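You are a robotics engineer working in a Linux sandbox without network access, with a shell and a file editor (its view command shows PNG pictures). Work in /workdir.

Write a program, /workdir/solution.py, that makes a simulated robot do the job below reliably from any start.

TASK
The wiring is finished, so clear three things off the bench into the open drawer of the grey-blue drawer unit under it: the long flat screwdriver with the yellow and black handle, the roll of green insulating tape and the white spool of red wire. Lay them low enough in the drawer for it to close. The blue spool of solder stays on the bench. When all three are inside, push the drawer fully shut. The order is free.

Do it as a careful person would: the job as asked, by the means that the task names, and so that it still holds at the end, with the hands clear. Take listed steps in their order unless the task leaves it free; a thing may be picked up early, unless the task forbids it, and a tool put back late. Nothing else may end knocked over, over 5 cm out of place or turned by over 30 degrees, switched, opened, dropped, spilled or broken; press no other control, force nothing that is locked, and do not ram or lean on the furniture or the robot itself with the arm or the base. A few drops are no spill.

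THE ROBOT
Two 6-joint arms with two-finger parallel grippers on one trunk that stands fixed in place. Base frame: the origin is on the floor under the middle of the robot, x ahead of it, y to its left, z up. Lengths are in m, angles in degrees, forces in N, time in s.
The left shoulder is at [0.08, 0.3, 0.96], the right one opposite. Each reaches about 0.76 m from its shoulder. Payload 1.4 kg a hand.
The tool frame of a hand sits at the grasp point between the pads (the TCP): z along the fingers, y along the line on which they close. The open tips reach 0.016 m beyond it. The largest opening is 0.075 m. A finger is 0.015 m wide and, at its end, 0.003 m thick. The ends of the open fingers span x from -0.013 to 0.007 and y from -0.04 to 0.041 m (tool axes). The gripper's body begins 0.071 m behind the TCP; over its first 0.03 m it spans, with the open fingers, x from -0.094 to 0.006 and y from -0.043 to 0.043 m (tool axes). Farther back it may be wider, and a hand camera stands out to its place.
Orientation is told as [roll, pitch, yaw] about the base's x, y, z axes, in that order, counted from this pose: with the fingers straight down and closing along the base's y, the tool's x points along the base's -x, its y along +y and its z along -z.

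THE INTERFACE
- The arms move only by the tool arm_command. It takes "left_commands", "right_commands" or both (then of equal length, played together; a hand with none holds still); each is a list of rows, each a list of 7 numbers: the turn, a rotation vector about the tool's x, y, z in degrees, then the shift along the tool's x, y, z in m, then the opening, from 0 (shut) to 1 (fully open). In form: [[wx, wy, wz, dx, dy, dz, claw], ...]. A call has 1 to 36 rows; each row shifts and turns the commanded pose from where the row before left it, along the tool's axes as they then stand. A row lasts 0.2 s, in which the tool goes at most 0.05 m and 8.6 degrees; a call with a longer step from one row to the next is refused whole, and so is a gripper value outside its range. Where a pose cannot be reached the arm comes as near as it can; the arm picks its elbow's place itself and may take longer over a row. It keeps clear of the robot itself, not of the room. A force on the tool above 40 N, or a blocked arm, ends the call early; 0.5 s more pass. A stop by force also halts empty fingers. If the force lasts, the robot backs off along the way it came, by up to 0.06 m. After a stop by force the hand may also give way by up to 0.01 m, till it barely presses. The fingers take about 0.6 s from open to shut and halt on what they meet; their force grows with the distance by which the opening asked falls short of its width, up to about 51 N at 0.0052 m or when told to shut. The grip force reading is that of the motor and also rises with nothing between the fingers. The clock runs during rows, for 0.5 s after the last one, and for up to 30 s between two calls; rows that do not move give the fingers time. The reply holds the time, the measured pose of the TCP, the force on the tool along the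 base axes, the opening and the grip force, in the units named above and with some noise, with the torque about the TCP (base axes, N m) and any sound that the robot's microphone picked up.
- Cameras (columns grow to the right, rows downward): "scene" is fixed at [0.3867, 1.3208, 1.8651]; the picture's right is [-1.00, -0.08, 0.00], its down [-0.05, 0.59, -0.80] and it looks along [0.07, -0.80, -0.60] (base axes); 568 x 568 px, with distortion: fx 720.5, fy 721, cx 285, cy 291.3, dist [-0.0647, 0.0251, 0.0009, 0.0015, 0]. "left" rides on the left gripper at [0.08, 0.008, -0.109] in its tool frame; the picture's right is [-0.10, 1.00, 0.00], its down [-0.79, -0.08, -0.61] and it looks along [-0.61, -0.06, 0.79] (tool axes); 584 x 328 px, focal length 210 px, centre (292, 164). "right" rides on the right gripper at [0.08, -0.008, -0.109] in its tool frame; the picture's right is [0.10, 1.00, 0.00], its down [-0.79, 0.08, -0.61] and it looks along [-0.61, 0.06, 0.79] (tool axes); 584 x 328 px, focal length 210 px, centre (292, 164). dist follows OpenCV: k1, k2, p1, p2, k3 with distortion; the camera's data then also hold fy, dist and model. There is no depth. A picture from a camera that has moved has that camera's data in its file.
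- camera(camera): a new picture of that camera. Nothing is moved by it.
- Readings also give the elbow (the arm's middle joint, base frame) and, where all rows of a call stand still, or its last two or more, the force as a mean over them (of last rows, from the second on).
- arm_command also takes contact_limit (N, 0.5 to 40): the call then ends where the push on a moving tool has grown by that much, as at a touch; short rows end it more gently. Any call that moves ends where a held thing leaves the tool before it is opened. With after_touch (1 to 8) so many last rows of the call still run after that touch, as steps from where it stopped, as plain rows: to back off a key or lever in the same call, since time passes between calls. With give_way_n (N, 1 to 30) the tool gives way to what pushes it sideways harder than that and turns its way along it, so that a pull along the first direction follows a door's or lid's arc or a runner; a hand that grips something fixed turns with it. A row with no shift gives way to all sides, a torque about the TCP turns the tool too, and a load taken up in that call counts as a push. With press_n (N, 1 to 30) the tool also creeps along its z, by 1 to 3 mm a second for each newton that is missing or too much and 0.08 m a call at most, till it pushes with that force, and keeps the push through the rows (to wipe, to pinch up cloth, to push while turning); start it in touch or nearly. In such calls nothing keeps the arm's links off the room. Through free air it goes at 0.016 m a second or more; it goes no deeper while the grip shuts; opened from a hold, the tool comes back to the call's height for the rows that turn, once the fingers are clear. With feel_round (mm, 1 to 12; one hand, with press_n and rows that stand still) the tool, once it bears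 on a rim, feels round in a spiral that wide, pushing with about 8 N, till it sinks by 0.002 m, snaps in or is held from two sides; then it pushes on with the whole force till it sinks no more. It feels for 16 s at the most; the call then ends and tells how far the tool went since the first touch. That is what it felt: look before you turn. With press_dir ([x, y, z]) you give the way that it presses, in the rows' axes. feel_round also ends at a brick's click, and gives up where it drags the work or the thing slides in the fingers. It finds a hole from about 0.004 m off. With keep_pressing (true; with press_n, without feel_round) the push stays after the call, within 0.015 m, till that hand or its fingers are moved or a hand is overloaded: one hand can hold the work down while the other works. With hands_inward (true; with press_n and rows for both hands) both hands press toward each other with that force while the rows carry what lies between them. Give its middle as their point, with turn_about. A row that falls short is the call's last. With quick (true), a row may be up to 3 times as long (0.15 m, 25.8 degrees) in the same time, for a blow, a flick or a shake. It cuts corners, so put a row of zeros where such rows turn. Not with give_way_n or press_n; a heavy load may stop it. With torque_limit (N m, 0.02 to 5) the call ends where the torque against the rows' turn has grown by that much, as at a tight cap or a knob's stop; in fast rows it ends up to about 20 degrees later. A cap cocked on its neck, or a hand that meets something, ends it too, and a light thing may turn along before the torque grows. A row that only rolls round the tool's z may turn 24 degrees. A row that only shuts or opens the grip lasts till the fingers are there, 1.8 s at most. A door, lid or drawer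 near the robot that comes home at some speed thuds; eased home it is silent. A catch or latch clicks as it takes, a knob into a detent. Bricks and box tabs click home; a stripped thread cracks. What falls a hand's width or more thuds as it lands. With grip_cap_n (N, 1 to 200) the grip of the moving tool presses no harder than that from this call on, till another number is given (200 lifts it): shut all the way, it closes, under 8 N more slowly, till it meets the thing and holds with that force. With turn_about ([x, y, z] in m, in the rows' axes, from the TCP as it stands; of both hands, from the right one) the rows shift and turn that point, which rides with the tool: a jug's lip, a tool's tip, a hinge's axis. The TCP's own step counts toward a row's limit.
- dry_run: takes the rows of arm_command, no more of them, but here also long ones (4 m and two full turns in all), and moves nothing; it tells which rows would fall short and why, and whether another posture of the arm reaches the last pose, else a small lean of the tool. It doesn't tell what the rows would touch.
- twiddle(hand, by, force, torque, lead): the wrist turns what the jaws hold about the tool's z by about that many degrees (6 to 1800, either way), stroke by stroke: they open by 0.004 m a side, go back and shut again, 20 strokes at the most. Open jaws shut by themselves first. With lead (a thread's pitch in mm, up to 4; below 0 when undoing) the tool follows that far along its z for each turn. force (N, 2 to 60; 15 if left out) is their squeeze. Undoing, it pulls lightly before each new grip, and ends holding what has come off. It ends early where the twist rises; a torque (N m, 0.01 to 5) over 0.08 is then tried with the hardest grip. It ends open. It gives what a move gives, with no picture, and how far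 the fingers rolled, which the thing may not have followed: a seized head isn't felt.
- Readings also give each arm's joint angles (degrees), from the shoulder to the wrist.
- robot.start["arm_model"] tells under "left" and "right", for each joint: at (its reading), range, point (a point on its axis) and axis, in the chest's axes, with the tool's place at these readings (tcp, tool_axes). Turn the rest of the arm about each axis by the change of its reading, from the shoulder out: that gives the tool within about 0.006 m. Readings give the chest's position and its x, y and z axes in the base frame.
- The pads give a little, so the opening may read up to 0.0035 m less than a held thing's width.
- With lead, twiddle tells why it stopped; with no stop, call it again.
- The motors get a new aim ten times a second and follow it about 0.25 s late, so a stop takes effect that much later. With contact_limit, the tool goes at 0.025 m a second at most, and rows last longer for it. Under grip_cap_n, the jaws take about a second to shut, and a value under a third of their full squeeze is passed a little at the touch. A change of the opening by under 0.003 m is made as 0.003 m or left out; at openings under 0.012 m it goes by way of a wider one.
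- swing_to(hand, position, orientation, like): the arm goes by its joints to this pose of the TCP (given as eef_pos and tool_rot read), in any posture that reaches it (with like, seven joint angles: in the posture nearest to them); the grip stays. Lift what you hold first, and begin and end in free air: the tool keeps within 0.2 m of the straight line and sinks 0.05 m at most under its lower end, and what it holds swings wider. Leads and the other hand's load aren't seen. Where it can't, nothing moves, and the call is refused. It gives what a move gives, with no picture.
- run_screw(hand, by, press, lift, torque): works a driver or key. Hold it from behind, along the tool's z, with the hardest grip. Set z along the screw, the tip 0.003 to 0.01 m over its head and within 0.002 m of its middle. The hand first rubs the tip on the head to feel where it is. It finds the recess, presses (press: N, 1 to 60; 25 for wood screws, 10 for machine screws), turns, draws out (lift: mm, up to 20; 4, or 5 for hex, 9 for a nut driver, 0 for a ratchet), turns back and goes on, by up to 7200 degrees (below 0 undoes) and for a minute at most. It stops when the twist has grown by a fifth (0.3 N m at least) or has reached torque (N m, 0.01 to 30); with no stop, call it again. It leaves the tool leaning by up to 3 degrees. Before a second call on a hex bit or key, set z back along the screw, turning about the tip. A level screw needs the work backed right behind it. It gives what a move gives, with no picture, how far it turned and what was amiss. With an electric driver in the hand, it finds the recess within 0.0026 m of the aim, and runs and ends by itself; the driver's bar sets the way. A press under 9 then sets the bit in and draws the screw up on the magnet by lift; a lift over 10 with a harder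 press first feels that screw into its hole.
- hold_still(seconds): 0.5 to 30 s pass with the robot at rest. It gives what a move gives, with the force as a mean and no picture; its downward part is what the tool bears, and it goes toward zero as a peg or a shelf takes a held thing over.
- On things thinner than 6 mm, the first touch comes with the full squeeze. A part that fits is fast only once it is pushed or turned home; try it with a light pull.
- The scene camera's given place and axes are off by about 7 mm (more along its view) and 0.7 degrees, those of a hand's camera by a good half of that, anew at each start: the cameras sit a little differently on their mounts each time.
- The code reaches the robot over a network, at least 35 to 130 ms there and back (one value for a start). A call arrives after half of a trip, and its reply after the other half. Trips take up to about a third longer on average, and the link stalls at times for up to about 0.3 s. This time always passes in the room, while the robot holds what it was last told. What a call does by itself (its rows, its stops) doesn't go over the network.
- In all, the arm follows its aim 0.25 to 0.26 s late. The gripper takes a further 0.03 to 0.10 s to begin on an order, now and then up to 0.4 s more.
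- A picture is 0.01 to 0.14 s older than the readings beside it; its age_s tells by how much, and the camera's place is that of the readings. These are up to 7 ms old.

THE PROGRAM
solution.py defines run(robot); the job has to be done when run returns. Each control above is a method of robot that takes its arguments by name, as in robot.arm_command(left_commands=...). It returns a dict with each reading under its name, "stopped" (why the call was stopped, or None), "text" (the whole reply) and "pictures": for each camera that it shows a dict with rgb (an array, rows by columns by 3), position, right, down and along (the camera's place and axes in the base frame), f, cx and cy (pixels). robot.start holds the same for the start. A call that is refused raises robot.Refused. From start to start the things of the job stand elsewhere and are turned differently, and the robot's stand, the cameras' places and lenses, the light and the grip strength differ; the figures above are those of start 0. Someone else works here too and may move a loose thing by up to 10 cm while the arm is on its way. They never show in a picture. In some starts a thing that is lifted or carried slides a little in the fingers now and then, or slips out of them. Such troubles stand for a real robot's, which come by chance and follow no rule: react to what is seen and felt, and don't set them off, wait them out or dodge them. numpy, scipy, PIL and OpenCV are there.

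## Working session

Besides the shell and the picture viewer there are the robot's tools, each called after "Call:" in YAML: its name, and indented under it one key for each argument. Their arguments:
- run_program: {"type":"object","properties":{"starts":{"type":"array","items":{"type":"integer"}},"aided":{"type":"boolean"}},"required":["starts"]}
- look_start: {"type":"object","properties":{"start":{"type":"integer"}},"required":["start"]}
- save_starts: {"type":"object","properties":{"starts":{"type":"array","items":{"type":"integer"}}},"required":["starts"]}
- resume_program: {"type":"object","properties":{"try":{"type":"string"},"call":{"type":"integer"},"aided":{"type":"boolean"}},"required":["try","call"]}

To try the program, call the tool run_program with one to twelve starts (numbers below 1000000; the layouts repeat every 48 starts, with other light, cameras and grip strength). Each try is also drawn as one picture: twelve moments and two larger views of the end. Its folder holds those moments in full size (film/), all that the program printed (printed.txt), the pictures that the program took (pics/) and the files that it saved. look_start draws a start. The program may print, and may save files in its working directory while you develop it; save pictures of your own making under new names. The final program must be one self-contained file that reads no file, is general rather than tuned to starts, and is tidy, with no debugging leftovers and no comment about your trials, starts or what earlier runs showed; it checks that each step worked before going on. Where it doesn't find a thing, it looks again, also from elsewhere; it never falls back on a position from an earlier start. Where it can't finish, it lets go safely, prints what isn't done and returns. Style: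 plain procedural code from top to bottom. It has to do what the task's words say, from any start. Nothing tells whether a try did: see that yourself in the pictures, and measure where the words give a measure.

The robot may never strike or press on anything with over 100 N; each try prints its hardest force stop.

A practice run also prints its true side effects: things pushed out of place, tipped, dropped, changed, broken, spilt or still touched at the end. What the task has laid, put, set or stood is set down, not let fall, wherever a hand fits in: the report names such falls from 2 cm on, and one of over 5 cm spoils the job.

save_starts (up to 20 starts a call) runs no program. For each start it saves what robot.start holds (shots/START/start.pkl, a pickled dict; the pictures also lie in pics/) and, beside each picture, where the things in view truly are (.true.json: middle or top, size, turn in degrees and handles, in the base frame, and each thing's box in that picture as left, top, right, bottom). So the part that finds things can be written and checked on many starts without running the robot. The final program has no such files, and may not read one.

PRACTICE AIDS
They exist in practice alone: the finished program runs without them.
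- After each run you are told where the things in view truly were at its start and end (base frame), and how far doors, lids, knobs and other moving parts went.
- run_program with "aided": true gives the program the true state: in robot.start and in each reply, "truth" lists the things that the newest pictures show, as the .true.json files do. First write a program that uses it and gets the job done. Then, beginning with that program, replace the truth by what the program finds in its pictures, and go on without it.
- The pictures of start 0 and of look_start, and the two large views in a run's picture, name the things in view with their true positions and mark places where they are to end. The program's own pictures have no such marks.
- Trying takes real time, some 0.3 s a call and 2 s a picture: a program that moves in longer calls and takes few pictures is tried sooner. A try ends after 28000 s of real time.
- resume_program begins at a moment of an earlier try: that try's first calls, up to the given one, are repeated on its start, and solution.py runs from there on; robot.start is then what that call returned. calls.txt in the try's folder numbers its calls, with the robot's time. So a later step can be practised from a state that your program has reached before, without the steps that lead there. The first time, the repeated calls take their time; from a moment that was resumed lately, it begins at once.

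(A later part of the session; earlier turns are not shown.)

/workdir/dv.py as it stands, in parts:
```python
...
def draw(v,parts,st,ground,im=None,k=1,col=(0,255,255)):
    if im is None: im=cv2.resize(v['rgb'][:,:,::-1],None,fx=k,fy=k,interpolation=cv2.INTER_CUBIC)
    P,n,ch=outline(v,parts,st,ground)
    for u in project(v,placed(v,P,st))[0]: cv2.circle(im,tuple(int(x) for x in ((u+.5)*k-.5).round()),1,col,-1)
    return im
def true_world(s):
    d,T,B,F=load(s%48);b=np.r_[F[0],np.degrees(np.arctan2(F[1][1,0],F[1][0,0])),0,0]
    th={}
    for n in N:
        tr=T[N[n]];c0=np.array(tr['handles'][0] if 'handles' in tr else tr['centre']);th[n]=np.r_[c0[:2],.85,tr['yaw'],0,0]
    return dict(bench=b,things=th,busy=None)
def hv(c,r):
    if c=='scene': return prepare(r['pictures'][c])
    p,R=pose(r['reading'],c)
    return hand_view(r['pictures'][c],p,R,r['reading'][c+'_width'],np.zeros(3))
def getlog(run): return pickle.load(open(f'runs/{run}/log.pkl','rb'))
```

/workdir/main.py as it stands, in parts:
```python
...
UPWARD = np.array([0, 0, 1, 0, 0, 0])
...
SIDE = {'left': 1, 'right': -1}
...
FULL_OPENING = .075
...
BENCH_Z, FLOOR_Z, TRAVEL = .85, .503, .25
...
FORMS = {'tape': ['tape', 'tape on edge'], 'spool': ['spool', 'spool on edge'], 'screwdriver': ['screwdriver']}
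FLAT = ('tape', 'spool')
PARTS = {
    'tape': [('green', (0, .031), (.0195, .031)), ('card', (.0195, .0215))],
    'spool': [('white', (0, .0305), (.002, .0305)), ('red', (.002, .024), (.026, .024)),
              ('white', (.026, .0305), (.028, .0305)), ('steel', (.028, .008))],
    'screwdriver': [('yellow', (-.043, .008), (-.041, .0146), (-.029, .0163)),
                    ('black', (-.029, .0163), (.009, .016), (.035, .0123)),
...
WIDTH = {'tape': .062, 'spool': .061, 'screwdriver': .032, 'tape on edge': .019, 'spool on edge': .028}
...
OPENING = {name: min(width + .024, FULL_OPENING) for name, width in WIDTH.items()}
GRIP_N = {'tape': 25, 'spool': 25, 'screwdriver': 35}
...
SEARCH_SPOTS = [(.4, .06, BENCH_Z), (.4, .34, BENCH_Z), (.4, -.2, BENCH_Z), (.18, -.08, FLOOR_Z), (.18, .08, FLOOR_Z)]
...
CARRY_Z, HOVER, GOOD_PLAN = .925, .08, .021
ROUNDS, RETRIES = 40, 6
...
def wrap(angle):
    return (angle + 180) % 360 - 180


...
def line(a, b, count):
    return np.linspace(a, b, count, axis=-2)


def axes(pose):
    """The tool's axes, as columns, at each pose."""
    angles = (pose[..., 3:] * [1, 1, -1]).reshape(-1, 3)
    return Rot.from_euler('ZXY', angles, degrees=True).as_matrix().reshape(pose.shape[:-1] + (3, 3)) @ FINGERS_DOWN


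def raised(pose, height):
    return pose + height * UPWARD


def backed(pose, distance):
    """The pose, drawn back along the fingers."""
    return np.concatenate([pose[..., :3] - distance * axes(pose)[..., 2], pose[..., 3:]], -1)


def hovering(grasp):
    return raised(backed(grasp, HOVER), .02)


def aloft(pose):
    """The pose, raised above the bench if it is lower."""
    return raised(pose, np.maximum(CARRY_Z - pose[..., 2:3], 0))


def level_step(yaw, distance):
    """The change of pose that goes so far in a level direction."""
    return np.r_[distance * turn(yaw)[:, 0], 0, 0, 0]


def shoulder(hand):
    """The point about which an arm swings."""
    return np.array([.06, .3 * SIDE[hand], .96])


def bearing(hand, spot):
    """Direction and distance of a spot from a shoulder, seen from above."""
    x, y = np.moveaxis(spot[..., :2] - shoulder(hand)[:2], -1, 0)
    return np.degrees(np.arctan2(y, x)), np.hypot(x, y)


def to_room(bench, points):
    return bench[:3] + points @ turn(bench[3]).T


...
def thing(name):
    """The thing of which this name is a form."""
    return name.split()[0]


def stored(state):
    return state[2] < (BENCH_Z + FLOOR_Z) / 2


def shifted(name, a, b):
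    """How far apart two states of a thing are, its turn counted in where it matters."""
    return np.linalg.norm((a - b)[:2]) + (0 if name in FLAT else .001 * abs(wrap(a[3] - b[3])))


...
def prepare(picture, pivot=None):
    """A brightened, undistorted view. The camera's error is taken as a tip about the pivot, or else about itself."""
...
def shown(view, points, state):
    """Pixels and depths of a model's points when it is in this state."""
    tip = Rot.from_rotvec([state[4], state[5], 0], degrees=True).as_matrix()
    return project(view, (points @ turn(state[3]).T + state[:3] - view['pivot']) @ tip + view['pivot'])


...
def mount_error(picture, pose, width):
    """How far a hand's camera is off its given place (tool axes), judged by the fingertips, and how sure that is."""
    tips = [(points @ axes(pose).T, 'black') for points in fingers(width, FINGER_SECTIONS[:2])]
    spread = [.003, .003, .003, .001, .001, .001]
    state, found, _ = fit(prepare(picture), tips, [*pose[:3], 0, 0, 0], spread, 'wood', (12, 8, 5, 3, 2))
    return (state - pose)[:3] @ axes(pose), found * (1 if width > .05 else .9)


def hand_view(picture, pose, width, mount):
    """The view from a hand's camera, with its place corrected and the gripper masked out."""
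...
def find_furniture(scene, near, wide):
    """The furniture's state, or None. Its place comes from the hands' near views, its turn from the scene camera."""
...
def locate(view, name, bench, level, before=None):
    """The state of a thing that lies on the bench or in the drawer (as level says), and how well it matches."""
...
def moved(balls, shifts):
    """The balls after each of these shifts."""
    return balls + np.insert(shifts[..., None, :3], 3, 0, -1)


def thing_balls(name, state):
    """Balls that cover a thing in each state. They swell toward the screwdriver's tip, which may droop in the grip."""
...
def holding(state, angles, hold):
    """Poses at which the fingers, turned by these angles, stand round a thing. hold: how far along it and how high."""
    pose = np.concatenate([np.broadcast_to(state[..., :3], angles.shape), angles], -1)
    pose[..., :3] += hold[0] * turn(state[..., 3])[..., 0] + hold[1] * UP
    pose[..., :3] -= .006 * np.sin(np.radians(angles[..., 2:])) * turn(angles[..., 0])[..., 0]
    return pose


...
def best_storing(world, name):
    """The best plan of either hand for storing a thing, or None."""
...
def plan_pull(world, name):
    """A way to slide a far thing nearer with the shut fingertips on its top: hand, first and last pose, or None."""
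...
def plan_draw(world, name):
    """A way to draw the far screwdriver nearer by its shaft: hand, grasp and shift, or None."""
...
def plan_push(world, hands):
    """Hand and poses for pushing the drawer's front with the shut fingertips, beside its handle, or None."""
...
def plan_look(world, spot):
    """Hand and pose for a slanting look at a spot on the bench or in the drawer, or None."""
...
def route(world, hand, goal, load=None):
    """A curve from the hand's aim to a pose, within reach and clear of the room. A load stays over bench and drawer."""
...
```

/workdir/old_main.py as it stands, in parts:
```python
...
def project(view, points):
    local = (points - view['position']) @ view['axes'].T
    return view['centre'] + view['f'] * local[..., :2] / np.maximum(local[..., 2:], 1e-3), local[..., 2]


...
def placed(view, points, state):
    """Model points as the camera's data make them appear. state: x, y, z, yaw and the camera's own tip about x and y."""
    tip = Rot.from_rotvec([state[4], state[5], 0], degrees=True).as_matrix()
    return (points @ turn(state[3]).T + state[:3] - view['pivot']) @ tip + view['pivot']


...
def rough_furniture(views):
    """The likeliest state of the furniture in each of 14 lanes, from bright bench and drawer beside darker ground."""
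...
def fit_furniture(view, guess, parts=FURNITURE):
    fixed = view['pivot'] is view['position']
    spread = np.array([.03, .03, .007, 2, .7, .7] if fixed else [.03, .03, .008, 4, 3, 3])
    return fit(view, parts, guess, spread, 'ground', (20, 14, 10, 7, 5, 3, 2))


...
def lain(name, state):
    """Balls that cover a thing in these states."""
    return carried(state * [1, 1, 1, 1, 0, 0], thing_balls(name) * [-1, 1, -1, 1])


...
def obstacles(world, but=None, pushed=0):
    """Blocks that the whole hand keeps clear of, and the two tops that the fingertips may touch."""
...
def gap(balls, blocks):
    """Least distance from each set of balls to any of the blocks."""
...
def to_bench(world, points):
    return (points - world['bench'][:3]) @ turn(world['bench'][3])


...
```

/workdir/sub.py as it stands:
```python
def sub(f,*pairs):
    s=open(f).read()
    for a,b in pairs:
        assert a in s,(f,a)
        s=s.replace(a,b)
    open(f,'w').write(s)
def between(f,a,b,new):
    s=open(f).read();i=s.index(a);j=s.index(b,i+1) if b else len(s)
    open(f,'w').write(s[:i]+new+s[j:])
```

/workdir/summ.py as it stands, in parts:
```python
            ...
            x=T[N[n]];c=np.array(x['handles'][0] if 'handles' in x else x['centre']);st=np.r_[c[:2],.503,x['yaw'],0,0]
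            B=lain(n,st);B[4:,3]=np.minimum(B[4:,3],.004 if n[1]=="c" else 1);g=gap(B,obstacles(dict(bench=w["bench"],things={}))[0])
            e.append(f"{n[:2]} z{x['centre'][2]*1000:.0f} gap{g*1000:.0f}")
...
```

```bash
cd /workdir && cat > f3.py <<'E'
# Moving

def reading(world, hand):
    """The hand's measured pose."""
    rotation = Rot.from_euler('xyz', world['reply'][hand + '_tool_rot'], degrees=True)
    return np.r_[world['reply'][hand + '_eef_pos'], rotation.as_euler('ZXY', degrees=True) * [1, 1, -1]]


def lag(world, hand):
    """How far the hand rests short of its aim (x, y, z)."""
    return (world['aim'][hand] - reading(world, hand))[:3]


def move(robot, world, hand, path, opening=None, step=.03, **options):
    """Moves the hand's aim to a pose or through several, by so much a row. False if it was stopped or fell short."""
    if opening is not None:
        world['claw'][hand] = opening / FULL_OPENING
    path = np.vstack([world['aim'][hand], path])
    legs = np.diff(path, axis=0)
    effort = np.maximum(np.linalg.norm(legs[:, :3], axis=1) / step, abs(legs[:, 3:]).sum(1) / 7 + 1e-6)
    effort = np.r_[0, effort.cumsum()]
    marks = np.linspace(0, effort[-1], int(effort[-1]) + 2)
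    poses = np.stack([np.interp(marks, effort, column) for column in path.T], 1)
    frames = axes(poses)
    turns = Rot.from_matrix(frames[:-1].transpose(0, 2, 1) @ frames[1:]).as_rotvec(degrees=True)
    shifts = np.einsum('nij,ni->nj', frames[:-1], np.diff(poses[:, :3], axis=0))
    rows = np.c_[turns, shifts, np.full(len(turns), world['claw'][hand])]
    for k in range(0, len(rows), 36):
        try:
            world['reply'] = robot.arm_command(**{hand + '_commands': rows[k:k + 36].tolist()}, **options)
        except robot.Refused:
            world['aim'][hand] = poses[k]
            return False
        if world['reply']['stopped'] or 'out of reach' in world['reply']['text']:
            world['aim'][hand] = reading(world, hand)
            return False
    world['aim'][hand] = path[-1]
    return True


def lift(robot, world, hand, height, opening=None, step=.03):
    """Moves the hand's aim straight up, or down for a height below 0."""
    return move(robot, world, hand, raised(world['aim'][hand], height), opening, step)


def reach(robot, world, hand, goal, step=.015, tolerance=.004):
    """Moves until the reading itself is at the goal, aiming beyond it by what the soft joints lag."""
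    for _ in range(3):
        if not move(robot, world, hand, goal + np.r_[np.clip(lag(world, hand), -.02, .02), 0, 0, 0], step=step):
            return False
        if np.linalg.norm((goal - reading(world, hand))[:3]) < tolerance:
            break
    return True


def travel(robot, world, hand, goal, opening):
    """Takes an empty hand through the free air above the bench's level, after the other one has made room."""
    if world['busy'] not in (None, hand):
        park(robot, world)
    world['busy'] = hand
    for _ in range(2):
        if np.any(abs(world['aim'][hand] - reading(world, hand)) > [.035, .035, .035, 5, 5, 5]):
            world['aim'][hand] = reading(world, hand)
        if world['aim'][hand][2] < BENCH_Z:
            move(robot, world, hand, aloft(world['aim'][hand]))
        if move(robot, world, hand, route(world, hand, aloft(goal)), opening):
            return goal[2] >= CARRY_Z or move(robot, world, hand, goal)
    return False


def resting(hand):
    return np.r_[shoulder(hand) + [.12, .26 * SIDE[hand], .03], 65 * SIDE[hand], 0, 0]


def park(robot, world):
    """Takes the hand that is at work back to the robot's side."""
    if world['busy']:
        travel(robot, world, world['busy'], resting(world['busy']), 0)
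        world['busy'] = None


def carry(robot, world, hand, pose, load):
    """Takes a load to a pose: on a curve above the bench's level, else straight, and slowly near a support."""
    heights = np.array([world['aim'][hand][2], pose[2]])
    if heights.min() > BENCH_Z + .05:
        return move(robot, world, hand, route(world, hand, pose, load), step=.02)
    return move(robot, world, hand, pose, step=.025 if np.ptp(heights) > .15 else .012)


# Looking

def overview(robot):
    return prepare(robot.camera(camera='scene')['pictures']['scene'])


def look(robot, world, hand):
    """A new view from a hand, corrected by the surest measure of its camera's mount so far."""
    picture = robot.camera(camera=hand)['pictures'][hand]
    pose, width = reading(world, hand), world['reply'][hand + '_width']
    world['mount'][hand] = max(world['mount'][hand], mount_error(picture, pose, width), key=lambda mount: mount[1])
    return hand_view(picture, pose, width, world['mount'][hand][0])


def sight(world, views, name, level=BENCH_Z):
    """Notes where a thing lies, averaged over the views that agree. Gives its state as seen, or None."""
    before = world['things'].get(name)
    fits = [locate(view, name, world['bench'], level, before) for view in views]
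    best, found = max(fits, key=lambda f: f[1])
    expected = found > 0 and before is not None and shifted(name, best, before) < .045
    if found < (.4 if expected else .55 if level == BENCH_Z else .47):
        return None
    agreeing = [state for state, match in fits if match > .8 * found and np.linalg.norm((state - best)[:2]) < .07]
    best[:3] = np.mean(agreeing, 0)[:3]
    world['things'][name] = np.r_[best[:2], level, best[3], 0, 0]
    return best


def survey(robot, world):
    """Finds the furniture and the things, from up to three pairs of viewpoints. False if the furniture isn't found."""
    for hand in SIDE:
        lift(robot, world, hand, .08, 0)
    for ahead, aside, height in ((.30, .17, .97), (.26, .08, 1.0), (.34, .26, 1.02)):
        near, wide = [], []
        for hand, side in SIDE.items():
            between = [.325, .39 * side, .98, 20 * side, 0, 0]
            move(robot, world, hand, [between, [.42, .22 * side, 1.10, -12 * side, 0, 25]])
            wide.append(look(robot, world, hand))
            move(robot, world, hand, [ahead, aside * side, height, -25 * side, 0, 0])
            near.append(look(robot, world, hand))
            move(robot, world, hand, [between, resting(hand)])
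        scene = overview(robot)
        world['bench'] = find_furniture(scene, near, wide)
        if world['bench'] is not None:
            for name in FORMS:
                sight(world, [scene], name)
                sight(world, [scene] + near + wide, name)
            return True
    return False


def recheck(robot, world, hand, name):
    """Looks at a thing from where the hand is. Gives its state as seen; if it is gone, it is forgotten."""
    state = sight(world, [look(robot, world, hand)], name, world['things'][name][2])
    if state is None:
        del world['things'][name]
    return state


def inspect(robot, world, name, spot):
    """Goes to look for a thing round a spot. True if it is seen, flat or on edge; else it is forgotten."""
    plan, form, state = plan_look(world, spot), name, None
    if plan:
        travel(robot, world, *plan, 0)
        view = look(robot, world, plan[0])
        matches = {form: locate(view, form, world['bench'], spot[2], world['things'].get(form))[1]
                   for form in FORMS[thing(name)]}
        form = max(matches, key=matches.get)
        state = sight(world, [view], form, spot[2])
    if state is None or form != name:
        world['things'].pop(name, None)
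    return state is not None


def search(robot, world, name):
    """Looks for a lost thing all over the bench and the drawer, every other time with the scene camera first."""
    world['searches'][name] += 1
    if world['searches'][name] % 2:
        park(robot, world)
        if sight(world, [overview(robot)], name) is not None:
            return
    for spot in to_room(world['bench'], np.array(SEARCH_SPOTS)):
        if inspect(robot, world, name, spot):
            return


# Handling

def in_grip(world, plan):
    """Whether the fingers stand as far apart as the thing is wide."""
    return max(plan['width'] - .012, .0015) < world['reply'][plan['hand'] + '_width'] < plan['width'] + .009


def let_go(robot, world, hand, name):
    """Opens the fingers at a thing that lies on its support, draws them back and looks at it again."""
    lift(robot, world, hand, .006, OPENING[name], step=.002)
    move(robot, world, hand, hovering(world['aim'][hand]), step=.02)
    recheck(robot, world, hand, name)


def take(robot, world, name, plan):
    """Closes in on a thing by sight and grips it. False if it has moved or the grip missed."""
    hand, planned = plan['hand'], world['things'][name]
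    if not travel(robot, world, hand, hovering(plan['grasp']), plan['opening']):
        return False
    state = recheck(robot, world, hand, name)
    if state is None or shifted(name, state, planned) > .02:
        return False
    for stage, distance in enumerate((.035, 0, 0)):
        turned = 0 if name in FLAT else wrap(state[3] - planned[3])
        goal = holding(state, plan['grasp'][3:] + [turned, 0, 0], plan['hold'])
        miss = (goal - reading(world, hand))[:3] @ axes(goal)
        if stage == 2 and (np.all(abs(miss) < [.006, .004, .006]) or lag(world, hand)[2] < -.016):
            break
        reach(robot, world, hand, backed(goal, distance), .01, .004 if distance else np.inf)
        seen = sight(world, [look(robot, world, hand)], name, planned[2])
        if (seen is None and distance) or (seen is not None and shifted(name, seen, state) > .025):
            move(robot, world, hand, hovering(goal))
            return False
        state = state if seen is None else seen
    pressed = -lag(world, hand)[2]
    if pressed > .017:
        lift(robot, world, hand, pressed - .015)
    move(robot, world, hand, world['aim'][hand], 0, grip_cap_n=GRIP_N[thing(name)])
    if in_grip(world, plan):
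        return True
    let_go(robot, world, hand, name)
    return False


def pull_nearer(robot, world, name, plan):
    """Slides a thing toward the robot with the shut fingertips on its top, unless it has moved."""
    hand, planned, shift = plan['hand'], world['things'][name], plan['last'] - plan['first']
    back = level_step(bearing(hand, planned)[0], -1)
    if not travel(robot, world, hand, raised(plan['first'] + .07 * back, .07), 0):
        return
    state = recheck(robot, world, hand, name)
    if state is None or shifted(name, state, planned) > .035:
        return
    reach(robot, world, hand, raised(plan['first'] + (state - planned) * [1, 1, .5, 0, 0, 0] + .015 * back, .03))
    state = recheck(robot, world, hand, name)
    if state is not None and shifted(name, state, planned) < .045:
        error = (state - planned) * [1, 1, 1, 0, 0, 0]
        reach(robot, world, hand, raised(plan['first'] + error, .008), .008)
        if lift(robot, world, hand, -.028, step=.006):
            move(robot, world, hand, world['aim'][hand] + shift - error * (1 - UPWARD), step=.008)
            world['things'][name] = planned + shift
        lift(robot, world, hand, .06, step=.012)
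    move(robot, world, hand, raised(world['aim'][hand] + .05 * back, .04))
    if name in world['things']:
        recheck(robot, world, hand, name)


def draw_nearer(robot, world, name, plan):
    """Draws the screwdriver over the bench by its shaft."""
    hand, goal = plan['hand'], world['things'][name] + plan['shift']
    if take(robot, world, name, plan):
        eased = raised(reading(world, hand), .012)
        move(robot, world, hand, [eased, eased + (goal - world['things'][name]) * [1, 1, 0, 0, 0, 0]], step=.01)
        world['things'][name] = goal
        let_go(robot, world, hand, name)


def set_down(robot, world, hand, name, pose):
    """Lowers the held thing to about a pose until it is felt to rest, lets go and lifts the hand off it."""
    reach(robot, world, hand, raised(pose, .035))
    lift(robot, world, hand, -.015, step=.006)
    free = lag(world, hand)[2]
    for _ in range(8):
        if not lift(robot, world, hand, -.005) or free - lag(world, hand)[2] > .005:
            break
    lift(robot, world, hand, .008, min(WIDTH[name] + .014, FULL_OPENING), step=.002)
    move(robot, world, hand, raised(backed(world['aim'][hand], .015), .04), step=.01)


def store(robot, world, name, plan):
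    """Lays the held thing in the drawer and checks it there. If it slips out or the way is barred, the hand returns."""
    hand, way, grasp, state = plan['hand'], plan['way'], reading(world, plan['hand']), world['things'].pop(name)
    load = thing_balls(name, state)
    load[:, :3] = (load[:, :3] - grasp[:3]) @ axes(grasp)
    way_out = [hovering(grasp), aloft(hovering(grasp))] if stored(state) else [raised(backed(grasp, .03), .042)]
    stops = way_out + list(way[:3])
    for k, pose in enumerate(stops):
        if not (carry(robot, world, hand, pose, load) and in_grip(world, plan)):
            for passed in reversed(stops[:k]):
                carry(robot, world, hand, passed, load)
            if in_grip(world, plan):
                set_down(robot, world, hand, name, grasp)
            move(robot, world, hand, hovering(grasp), OPENING[name], step=.015)
            sight(world, [look(robot, world, hand)], name, state[2])
            return
    set_down(robot, world, hand, name, way[3])
    world['things'][name] = plan['state']
    views = [look(robot, world, hand)]
    move(robot, world, hand, way[1], step=.015)
    views.append(look(robot, world, hand))
    if sight(world, views, name, FLOOR_Z) is not None or inspect(robot, world, name, plan['state'][:3]):
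        world['laid'].add(thing(name))


def lay_again(robot, world, name):
    """Takes up a thing that has fallen into the drawer and lays it down. Where no hand fits in, it stays as it lies."""
    plan = best_storing(world, name)
    world['retakes'][thing(name)] += 1
    if plan is None or world['retakes'][thing(name)] > RETRIES:
        world['laid'].add(thing(name))
    elif take(robot, world, name, plan):
        store(robot, world, name, plan)


def clear_one(robot, world, names):
    """Stores the thing that is easiest to store, or else brings one nearer, or else takes a closer look at them."""
    plans = {name: best_storing(world, name) for name in names}
    merits = {name: plan['score'] + .002 * world['pulls'][name] for name, plan in plans.items() if plan}
    easiest = max(merits, key=merits.get, default=None)
    if easiest is None or merits[easiest] < GOOD_PLAN:
        for name in sorted(names, key=lambda name: world['pulls'][name] // 4):
            ways = [name == 'screwdriver' and plan_draw(world, name), name in FORMS and plan_pull(world, name)]
            plan = max(filter(None, ways), key=lambda plan: plan['hand'] == world['busy'], default=None)
            if plan:
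                world['pulls'][name] += 1
                bring_nearer = draw_nearer if 'grasp' in plan else pull_nearer
                bring_nearer(robot, world, name, plan)
                return
    if easiest is None:
        world['impasses'] += 1
        for name in names:
            inspect(robot, world, name, world['things'][name][:3])
    elif take(robot, world, easiest, plans[easiest]):
        store(robot, world, easiest, plans[easiest])


def shut_drawer(robot, world, hands):
    """Pushes the drawer until it goes no farther. True if its catch clicked or it stands where a shut drawer does."""
    plan, inward = plan_push(world, hands), level_step(world['bench'][3], 1)
    if plan is None or not travel(robot, world, plan['hand'], plan['start'], 0):
        return False
    hand, clicked, usual_lag = plan['hand'], False, .02
    if reach(robot, world, hand, plan['start']):
        stroke = line(plan['first'], plan['last'] - .02 * inward, 8)
        creep = stroke[-1] + np.outer(np.arange(1, 19) * .005, inward)
        for pose in [*stroke, *creep]:
            before = reading(world, hand)
            going = move(robot, world, hand, pose, step=.008)
            clicked = clicked or 'click' in world['reply']['text']
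            behind, stalled = lag(world, hand) @ inward[:3], (reading(world, hand) - before) @ inward < .002
            if not going or behind > .07 or (stalled and (clicked or behind > usual_lag + .02)):
                break
            if not stalled:
                usual_lag = max(usual_lag, min(behind, .04))
    short = (plan['last'] - reading(world, hand)) @ inward
    move(robot, world, hand, plan['start'], step=.02)
    return clicked or short < .012


# The job

def run(robot):
    world = dict(reply=robot.start, busy=None, claw=dict.fromkeys(SIDE, 1),
                 mount=dict.fromkeys(SIDE, (np.zeros(3), .4)), things={}, laid=set(), impasses=0,
                 pulls=dict.fromkeys(PARTS, 0), searches=dict.fromkeys(FORMS, 0), retakes=dict.fromkeys(FORMS, 0))
    world['aim'] = {hand: reading(world, hand) for hand in SIDE}
    if not survey(robot, world):
        print('Not done: the drawer was not found, so nothing was moved.')
        return

    for _ in range(ROUNDS):
        known = [thing(name) for name in world['things']]
        lost = [name for name in FORMS if name not in known and world['searches'][name] < RETRIES]
        for name in lost:
            search(robot, world, name)
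        waiting = [name for name in world['things'] if thing(name) not in world['laid']]
        fallen = [name for name in waiting if stored(world['things'][name])]
        if fallen:
            lay_again(robot, world, fallen[0])
        elif waiting and world['impasses'] < RETRIES:
            clear_one(robot, world, waiting)
        elif not lost:
            break

    inside = [thing(name) for name, state in world['things'].items() if stored(state)]
    missing = [name for name in FORMS if name not in inside]
    if missing:
        print('Not done: the drawer stays open, as it lacks the ' + ' and the '.join(missing) + '.')
    elif not any(shut_drawer(robot, world, hands) for hands in (SIDE, ['right'], ['left'])):
        print('Not done: all three things are in the drawer, but it did not shut fully.')
    park(robot, world)
E
cat f1.py f2.py f3.py > main.py; rm f1.py f2.py f3.py; mv head.py vis.py plan.py plan2.py act.py bak1/ -f; echo 'cat main.py harness.py > solution.py' > mk.sh; wc -l main.py; awk 'length>120{print FILENAME": "FNR": "length}' main.py; cat p6.py
```

```text
1103 main.py
# whole-job planning (as clear_one), reports the screwdriver's placing
from dv import *
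import sys
R=[]
for s in range(int(sys.argv[1]),48,2):
    w=true_world(s);w['aim']={h:resting(h) for h in SIDE};o=[];pulls=dict.fromkeys(SHAPES,0)
    for _ in range(14):
        names=[n for n,x in w['things'].items() if not stored(x)]
        if not names: break
        plans={n:p for n in names for p in [best_storing(w,n)] if p}
        n=max(plans,key=lambda n:plans[n]['score'],default=None);done=False
        if n is None or plans[n]['score']<GOOD_PLAN:
            for m in [m for m in names if n is None or pulls[m]<5]:
                d=m=='screwdriver' and plan_draw(w,m);p=d or plan_pull(w,m)
                if p:
                    pulls[m]+=1;x=d['shift'] if d else p['last']-p['first']
                    if not d and m=='screwdriver': x=x*min(.5,.04/np.linalg.norm(x))
                    w['things'][m]=w['things'][m]+x;o.append(('W' if d else 'P')+m[:2]);done=True;break
        if done: continue
        if n is None: o.append('STUCK '+str(names));break
        p=plans[n];w['things'][n]=p['state'];t=f"{n[:2]} s{p['score']*1000:.0f} c{p['clear']*1000:.0f}"
        if n=='screwdriver':
            st=p['state'];tip=to_bench(w,st[:3]+.167*turn(st[3])[:,0]);b=to_bench(w,st[:3]);g=min(.1655-abs(tip[1]),tip[0]-.07)
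            t+=f" at{b[0]*100:.0f},{b[1]*100:.0f},{wrap(st[3]-w['bench'][3]):.0f} tip{g*1000:.0f} b{p['grasp'][4]:.0f}/{p['way'][3][4]:.0f}"
        o.append(t)
    print(f'{s:2d}',' | '.join(o),flush=True)
```

```bash
cd /workdir && python - <<'E'
from sub import *
sub('dv.py',("""    p,R=pose(r['reading'],c)
    return hand_view(r['pictures'][c],p,R,r['reading'][c+'_width'],np.zeros(3))""","""    return hand_view(r['pictures'][c],reading(dict(reply=r['reading']),c),r['reading'][c+'_width'],np.zeros(3))"""),
("project(v,placed(v,P,st))[0]","shown(v,P,st)[0]"))
sub('summ.py',("B=lain(n,st)","B=thing_balls(n,st)"))
E
cat > eq.py <<'E'
from dv import *
O={};exec(open('old_main.py').read(),O)
def same(a,b,t):
    if a is None or b is None:
        if (a is None)!=(b is None): print('DIFF none',t)
    elif isinstance(a,dict): [same(a[k],b[k],t+' '+k) for k in a if k in b]
    elif isinstance(a,(tuple,list)): [same(x,y,t) for x,y in zip(a,b)]
    elif isinstance(a,str): a==b or print('DIFF',t,a,b)
    elif not np.allclose(a,b,atol=2e-4): print('DIFF',t,np.round(a,4),np.round(b,4))
for run in ('021_start167','021_start157'):
    w=true_world(int(run[9:]));L=getlog(run)
    for k,(t,c,r) in enumerate(L):
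        if k>4 and k%3: continue
        pic=r['pictures'][c];v=hv(c,r)
        if c=='scene': vo=O['prepare'](pic)
        else:
            p,R=pose(r['reading'],c);wd=r['reading'][c+'_width'];vo=O['hand_view'](pic,p,R,wd,np.zeros(3))
            same(mount_error(pic,reading(dict(reply=r['reading']),c),wd)[0],O['finger_offset'](pic,p,R,wd)[0],'mount')
        if k<5: same(fit_furniture(v,w['bench']),O['fit_furniture'](vo,w['bench']),'furn')
        for n in PARTS:
            for lev in (.85,.503):
                b=w['things'].get(n) if lev>.7 else None
                same(locate(v,n,w['bench'],lev,b),O['locate'](vo,n,w['bench'],lev,b),f'{run} {k} {n} {lev}')
    vs=[hv(c,r) for t,c,r in L[:5]];same(rough_furniture(vs),O['rough_furniture'](vs),'rough')
for s in (1,5,15,21,30):
    w=true_world(s);w['aim']={h:resting(h) for h in SIDE}
    for n in FORMS:
        same(best_storing(w,n),O['best_storing'](w,n),f'{s} store {n}');same(plan_pull(w,n),O['plan_pull'](w,n),f'{s} pull {n}')
        g=np.r_[w['things'][n][:2]*.8,.95,10,0,20];same(route(w,'left',g),O['route'](w,'left',g),'route')
    same(plan_draw(w,'screwdriver'),O['plan_draw'](w,'screwdriver'),'draw');same(plan_push(w,SIDE),O['plan_push'](w,SIDE),'push')
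    for sp in to_room(w['bench'],np.array(SEARCH_SPOTS)): same(plan_look(w,sp),O['plan_look'](w,sp),'look')
    w['things']['tape on edge']=np.r_[to_room(w['bench'],np.array([.15,.05,.503])),30,0,0];del w['things']['tape']
    same(best_storing(w,'tape on edge'),O['best_storing'](w,'tape on edge'),'edge')
print('done')
E
cat > mc.py <<'E'
# whole-job planning with the real loop and mocked, noisy actions
from dv import *
import sys
rng=np.random.default_rng(int(sys.argv[1]));o=[];nudge={}
def disturb(w,n):
    if nudge.pop(n,0):
        for _ in range(50):
            a=rng.uniform(0,360);st=w['things'][n]+level_step(a,rng.uniform(.04,.10))+[0,0,0,rng.uniform(-20,20),0,0]
            B=thing_balls(n,st);x=to_bench(w['bench'],B[:,:3]);c=to_bench(w['bench'],st[:3])
            if gap(B,obstacles(w,n)[0])>.005 and c[0]>.285 and c[1]>-.29 and min(bearing(h,st)[1] for h in SIDE)<.77: w['things'][n]=st;o.append('moved');return True
def take(r,w,n,p):
    w['busy']=p['hand'];return not disturb(w,n)
def store(r,w,n,p):
    w['things'][n]=p['state']+rng.normal(0,1,6)*[.006,.006,0,3,0,0];w['laid'].add(n);o.append(f"S{n[:2]}{p['score']*1000:.0f}")
def pull_nearer(r,w,n,p):
    w['busy']=p['hand']
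    if disturb(w,n): return
    x=p['last']-p['first']
    if n=='screwdriver': x=x*min(.5,.04/np.linalg.norm(x))
    w['things'][n]=w['things'][n]+x*rng.uniform(.8,1)+rng.normal(0,1,6)*[.005,.005,0,4,0,0];o.append('P'+n[:2])
def draw_nearer(r,w,n,p):
    if take(r,w,n,p): w['things'][n]=w['things'][n]+p['shift']+rng.normal(0,1,6)*[.005,.005,0,4,0,0];o.append('W')
t0=time.time();cnt=0
for s in itertools.cycle(range(int(sys.argv[1])%2,48,2)):
    if time.time()-t0>float(sys.argv[2]): break
    w=true_world(s);w.update(aim={h:resting(h) for h in SIDE},laid=set(),impasses=0,pulls=dict.fromkeys(PARTS,0));o=[];cnt+=1
    w['bench']=w['bench']+rng.normal(0,1,6)*[.008,.008,0,1,0,0]
    for n in FORMS: w['things'][n]=w['things'][n]+rng.normal(0,1,6)*[.006,.006,0,2,0,0]
    nudge={list(FORMS)[rng.integers(3)]:1}
    inspect=lambda *a:True
    for _ in range(20):
        names=[n for n in w['things'] if n not in w['laid']]
        if not names or w['impasses']: break
        clear_one(None,w,names)
    ok=not names and plan_push(w,SIDE)
    if not ok or len(o)>9 or any(x[0]=='S' and int(x[3:])<8 for x in o): print(s,'ok' if ok else 'STUCK '+str(names),' '.join(o),flush=True)
    if not ok: pickle.dump(w,open(f'stuck_{sys.argv[1]}_{cnt}.pkl','wb'))
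print(cnt,'jobs')
E
python eq.py 2>&1 | cut -c1-200 | head -30
```

```text
Traceback (most recent call last):
  File "/workdir/eq.py", line 17, in <module>
    p,R=pose(r['reading'],c);wd=r['reading'][c+'_width'];vo=O['hand_view'](pic,p,R,wd,np.zeros(3))
        ~~~~^^^^^^^^^^^^^^^^
  File "/workdir/dv.py", line 14, in pose
    return np.array(r[h+'_eef_pos']),Rot.from_euler('xyz',r[h+'_tool_rot'],degrees=True).as_matrix()@DOWN
                                                                                                     ^^^^
NameError: name 'DOWN' is not defined
```

```bash
cd /workdir && rm -f stuck_*; export OMP_NUM_THREADS=1 OPENBLAS_NUM_THREADS=1; (python mc.py 0 520 > o0.txt 2>&1 & python mc.py 1 520 > o1.txt 2>&1; wait); cat o0.txt o1.txt
```

```text
Traceback (most recent call last):
  File "/workdir/mc.py", line 34, in <module>
    clear_one(None,w,names)
    ~~~~~~~~~^^^^^^^^^^^^^^
  File "<string>", line 1045, in clear_one
  File "<string>", line 920, in take
  File "<string>", line 789, in travel
  File "<string>", line 732, in reading
KeyError: 'reply'
Traceback (most recent call last):
  File "/workdir/mc.py", line 34, in <module>
    clear_one(None,w,names)
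    ~~~~~~~~~^^^^^^^^^^^^^^
  File "<string>", line 1045, in clear_one
  File "<string>", line 920, in take
  File "<string>", line 789, in travel
  File "<string>", line 732, in reading
KeyError: 'reply'
```

```bash
cd /workdir && sed -i 's/as_matrix()@DOWN/as_matrix()@FINGERS_DOWN/' dv.py && sed -i 's/^from dv import \*$/exec(open("dv.py").read())/' mc.py && python eq.py 2>&1 | cut -c1-200 | head -30
```

```text
done
```

```bash
cd /workdir && rm -f stuck_*; export OMP_NUM_THREADS=1 OPENBLAS_NUM_THREADS=1; (python mc.py 0 520 > o0.txt 2>&1 & python mc.py 1 520 > o1.txt 2>&1; wait); cat o0.txt o1.txt
```

```text
38 jobs
42 jobs
```

```bash
cd /workdir && sh mk.sh; export OMP_NUM_THREADS=1 OPENBLAS_NUM_THREADS=1; nohup python mc.py 2 3000 > m2.txt 2>&1 &
```

```text
(no output)
```

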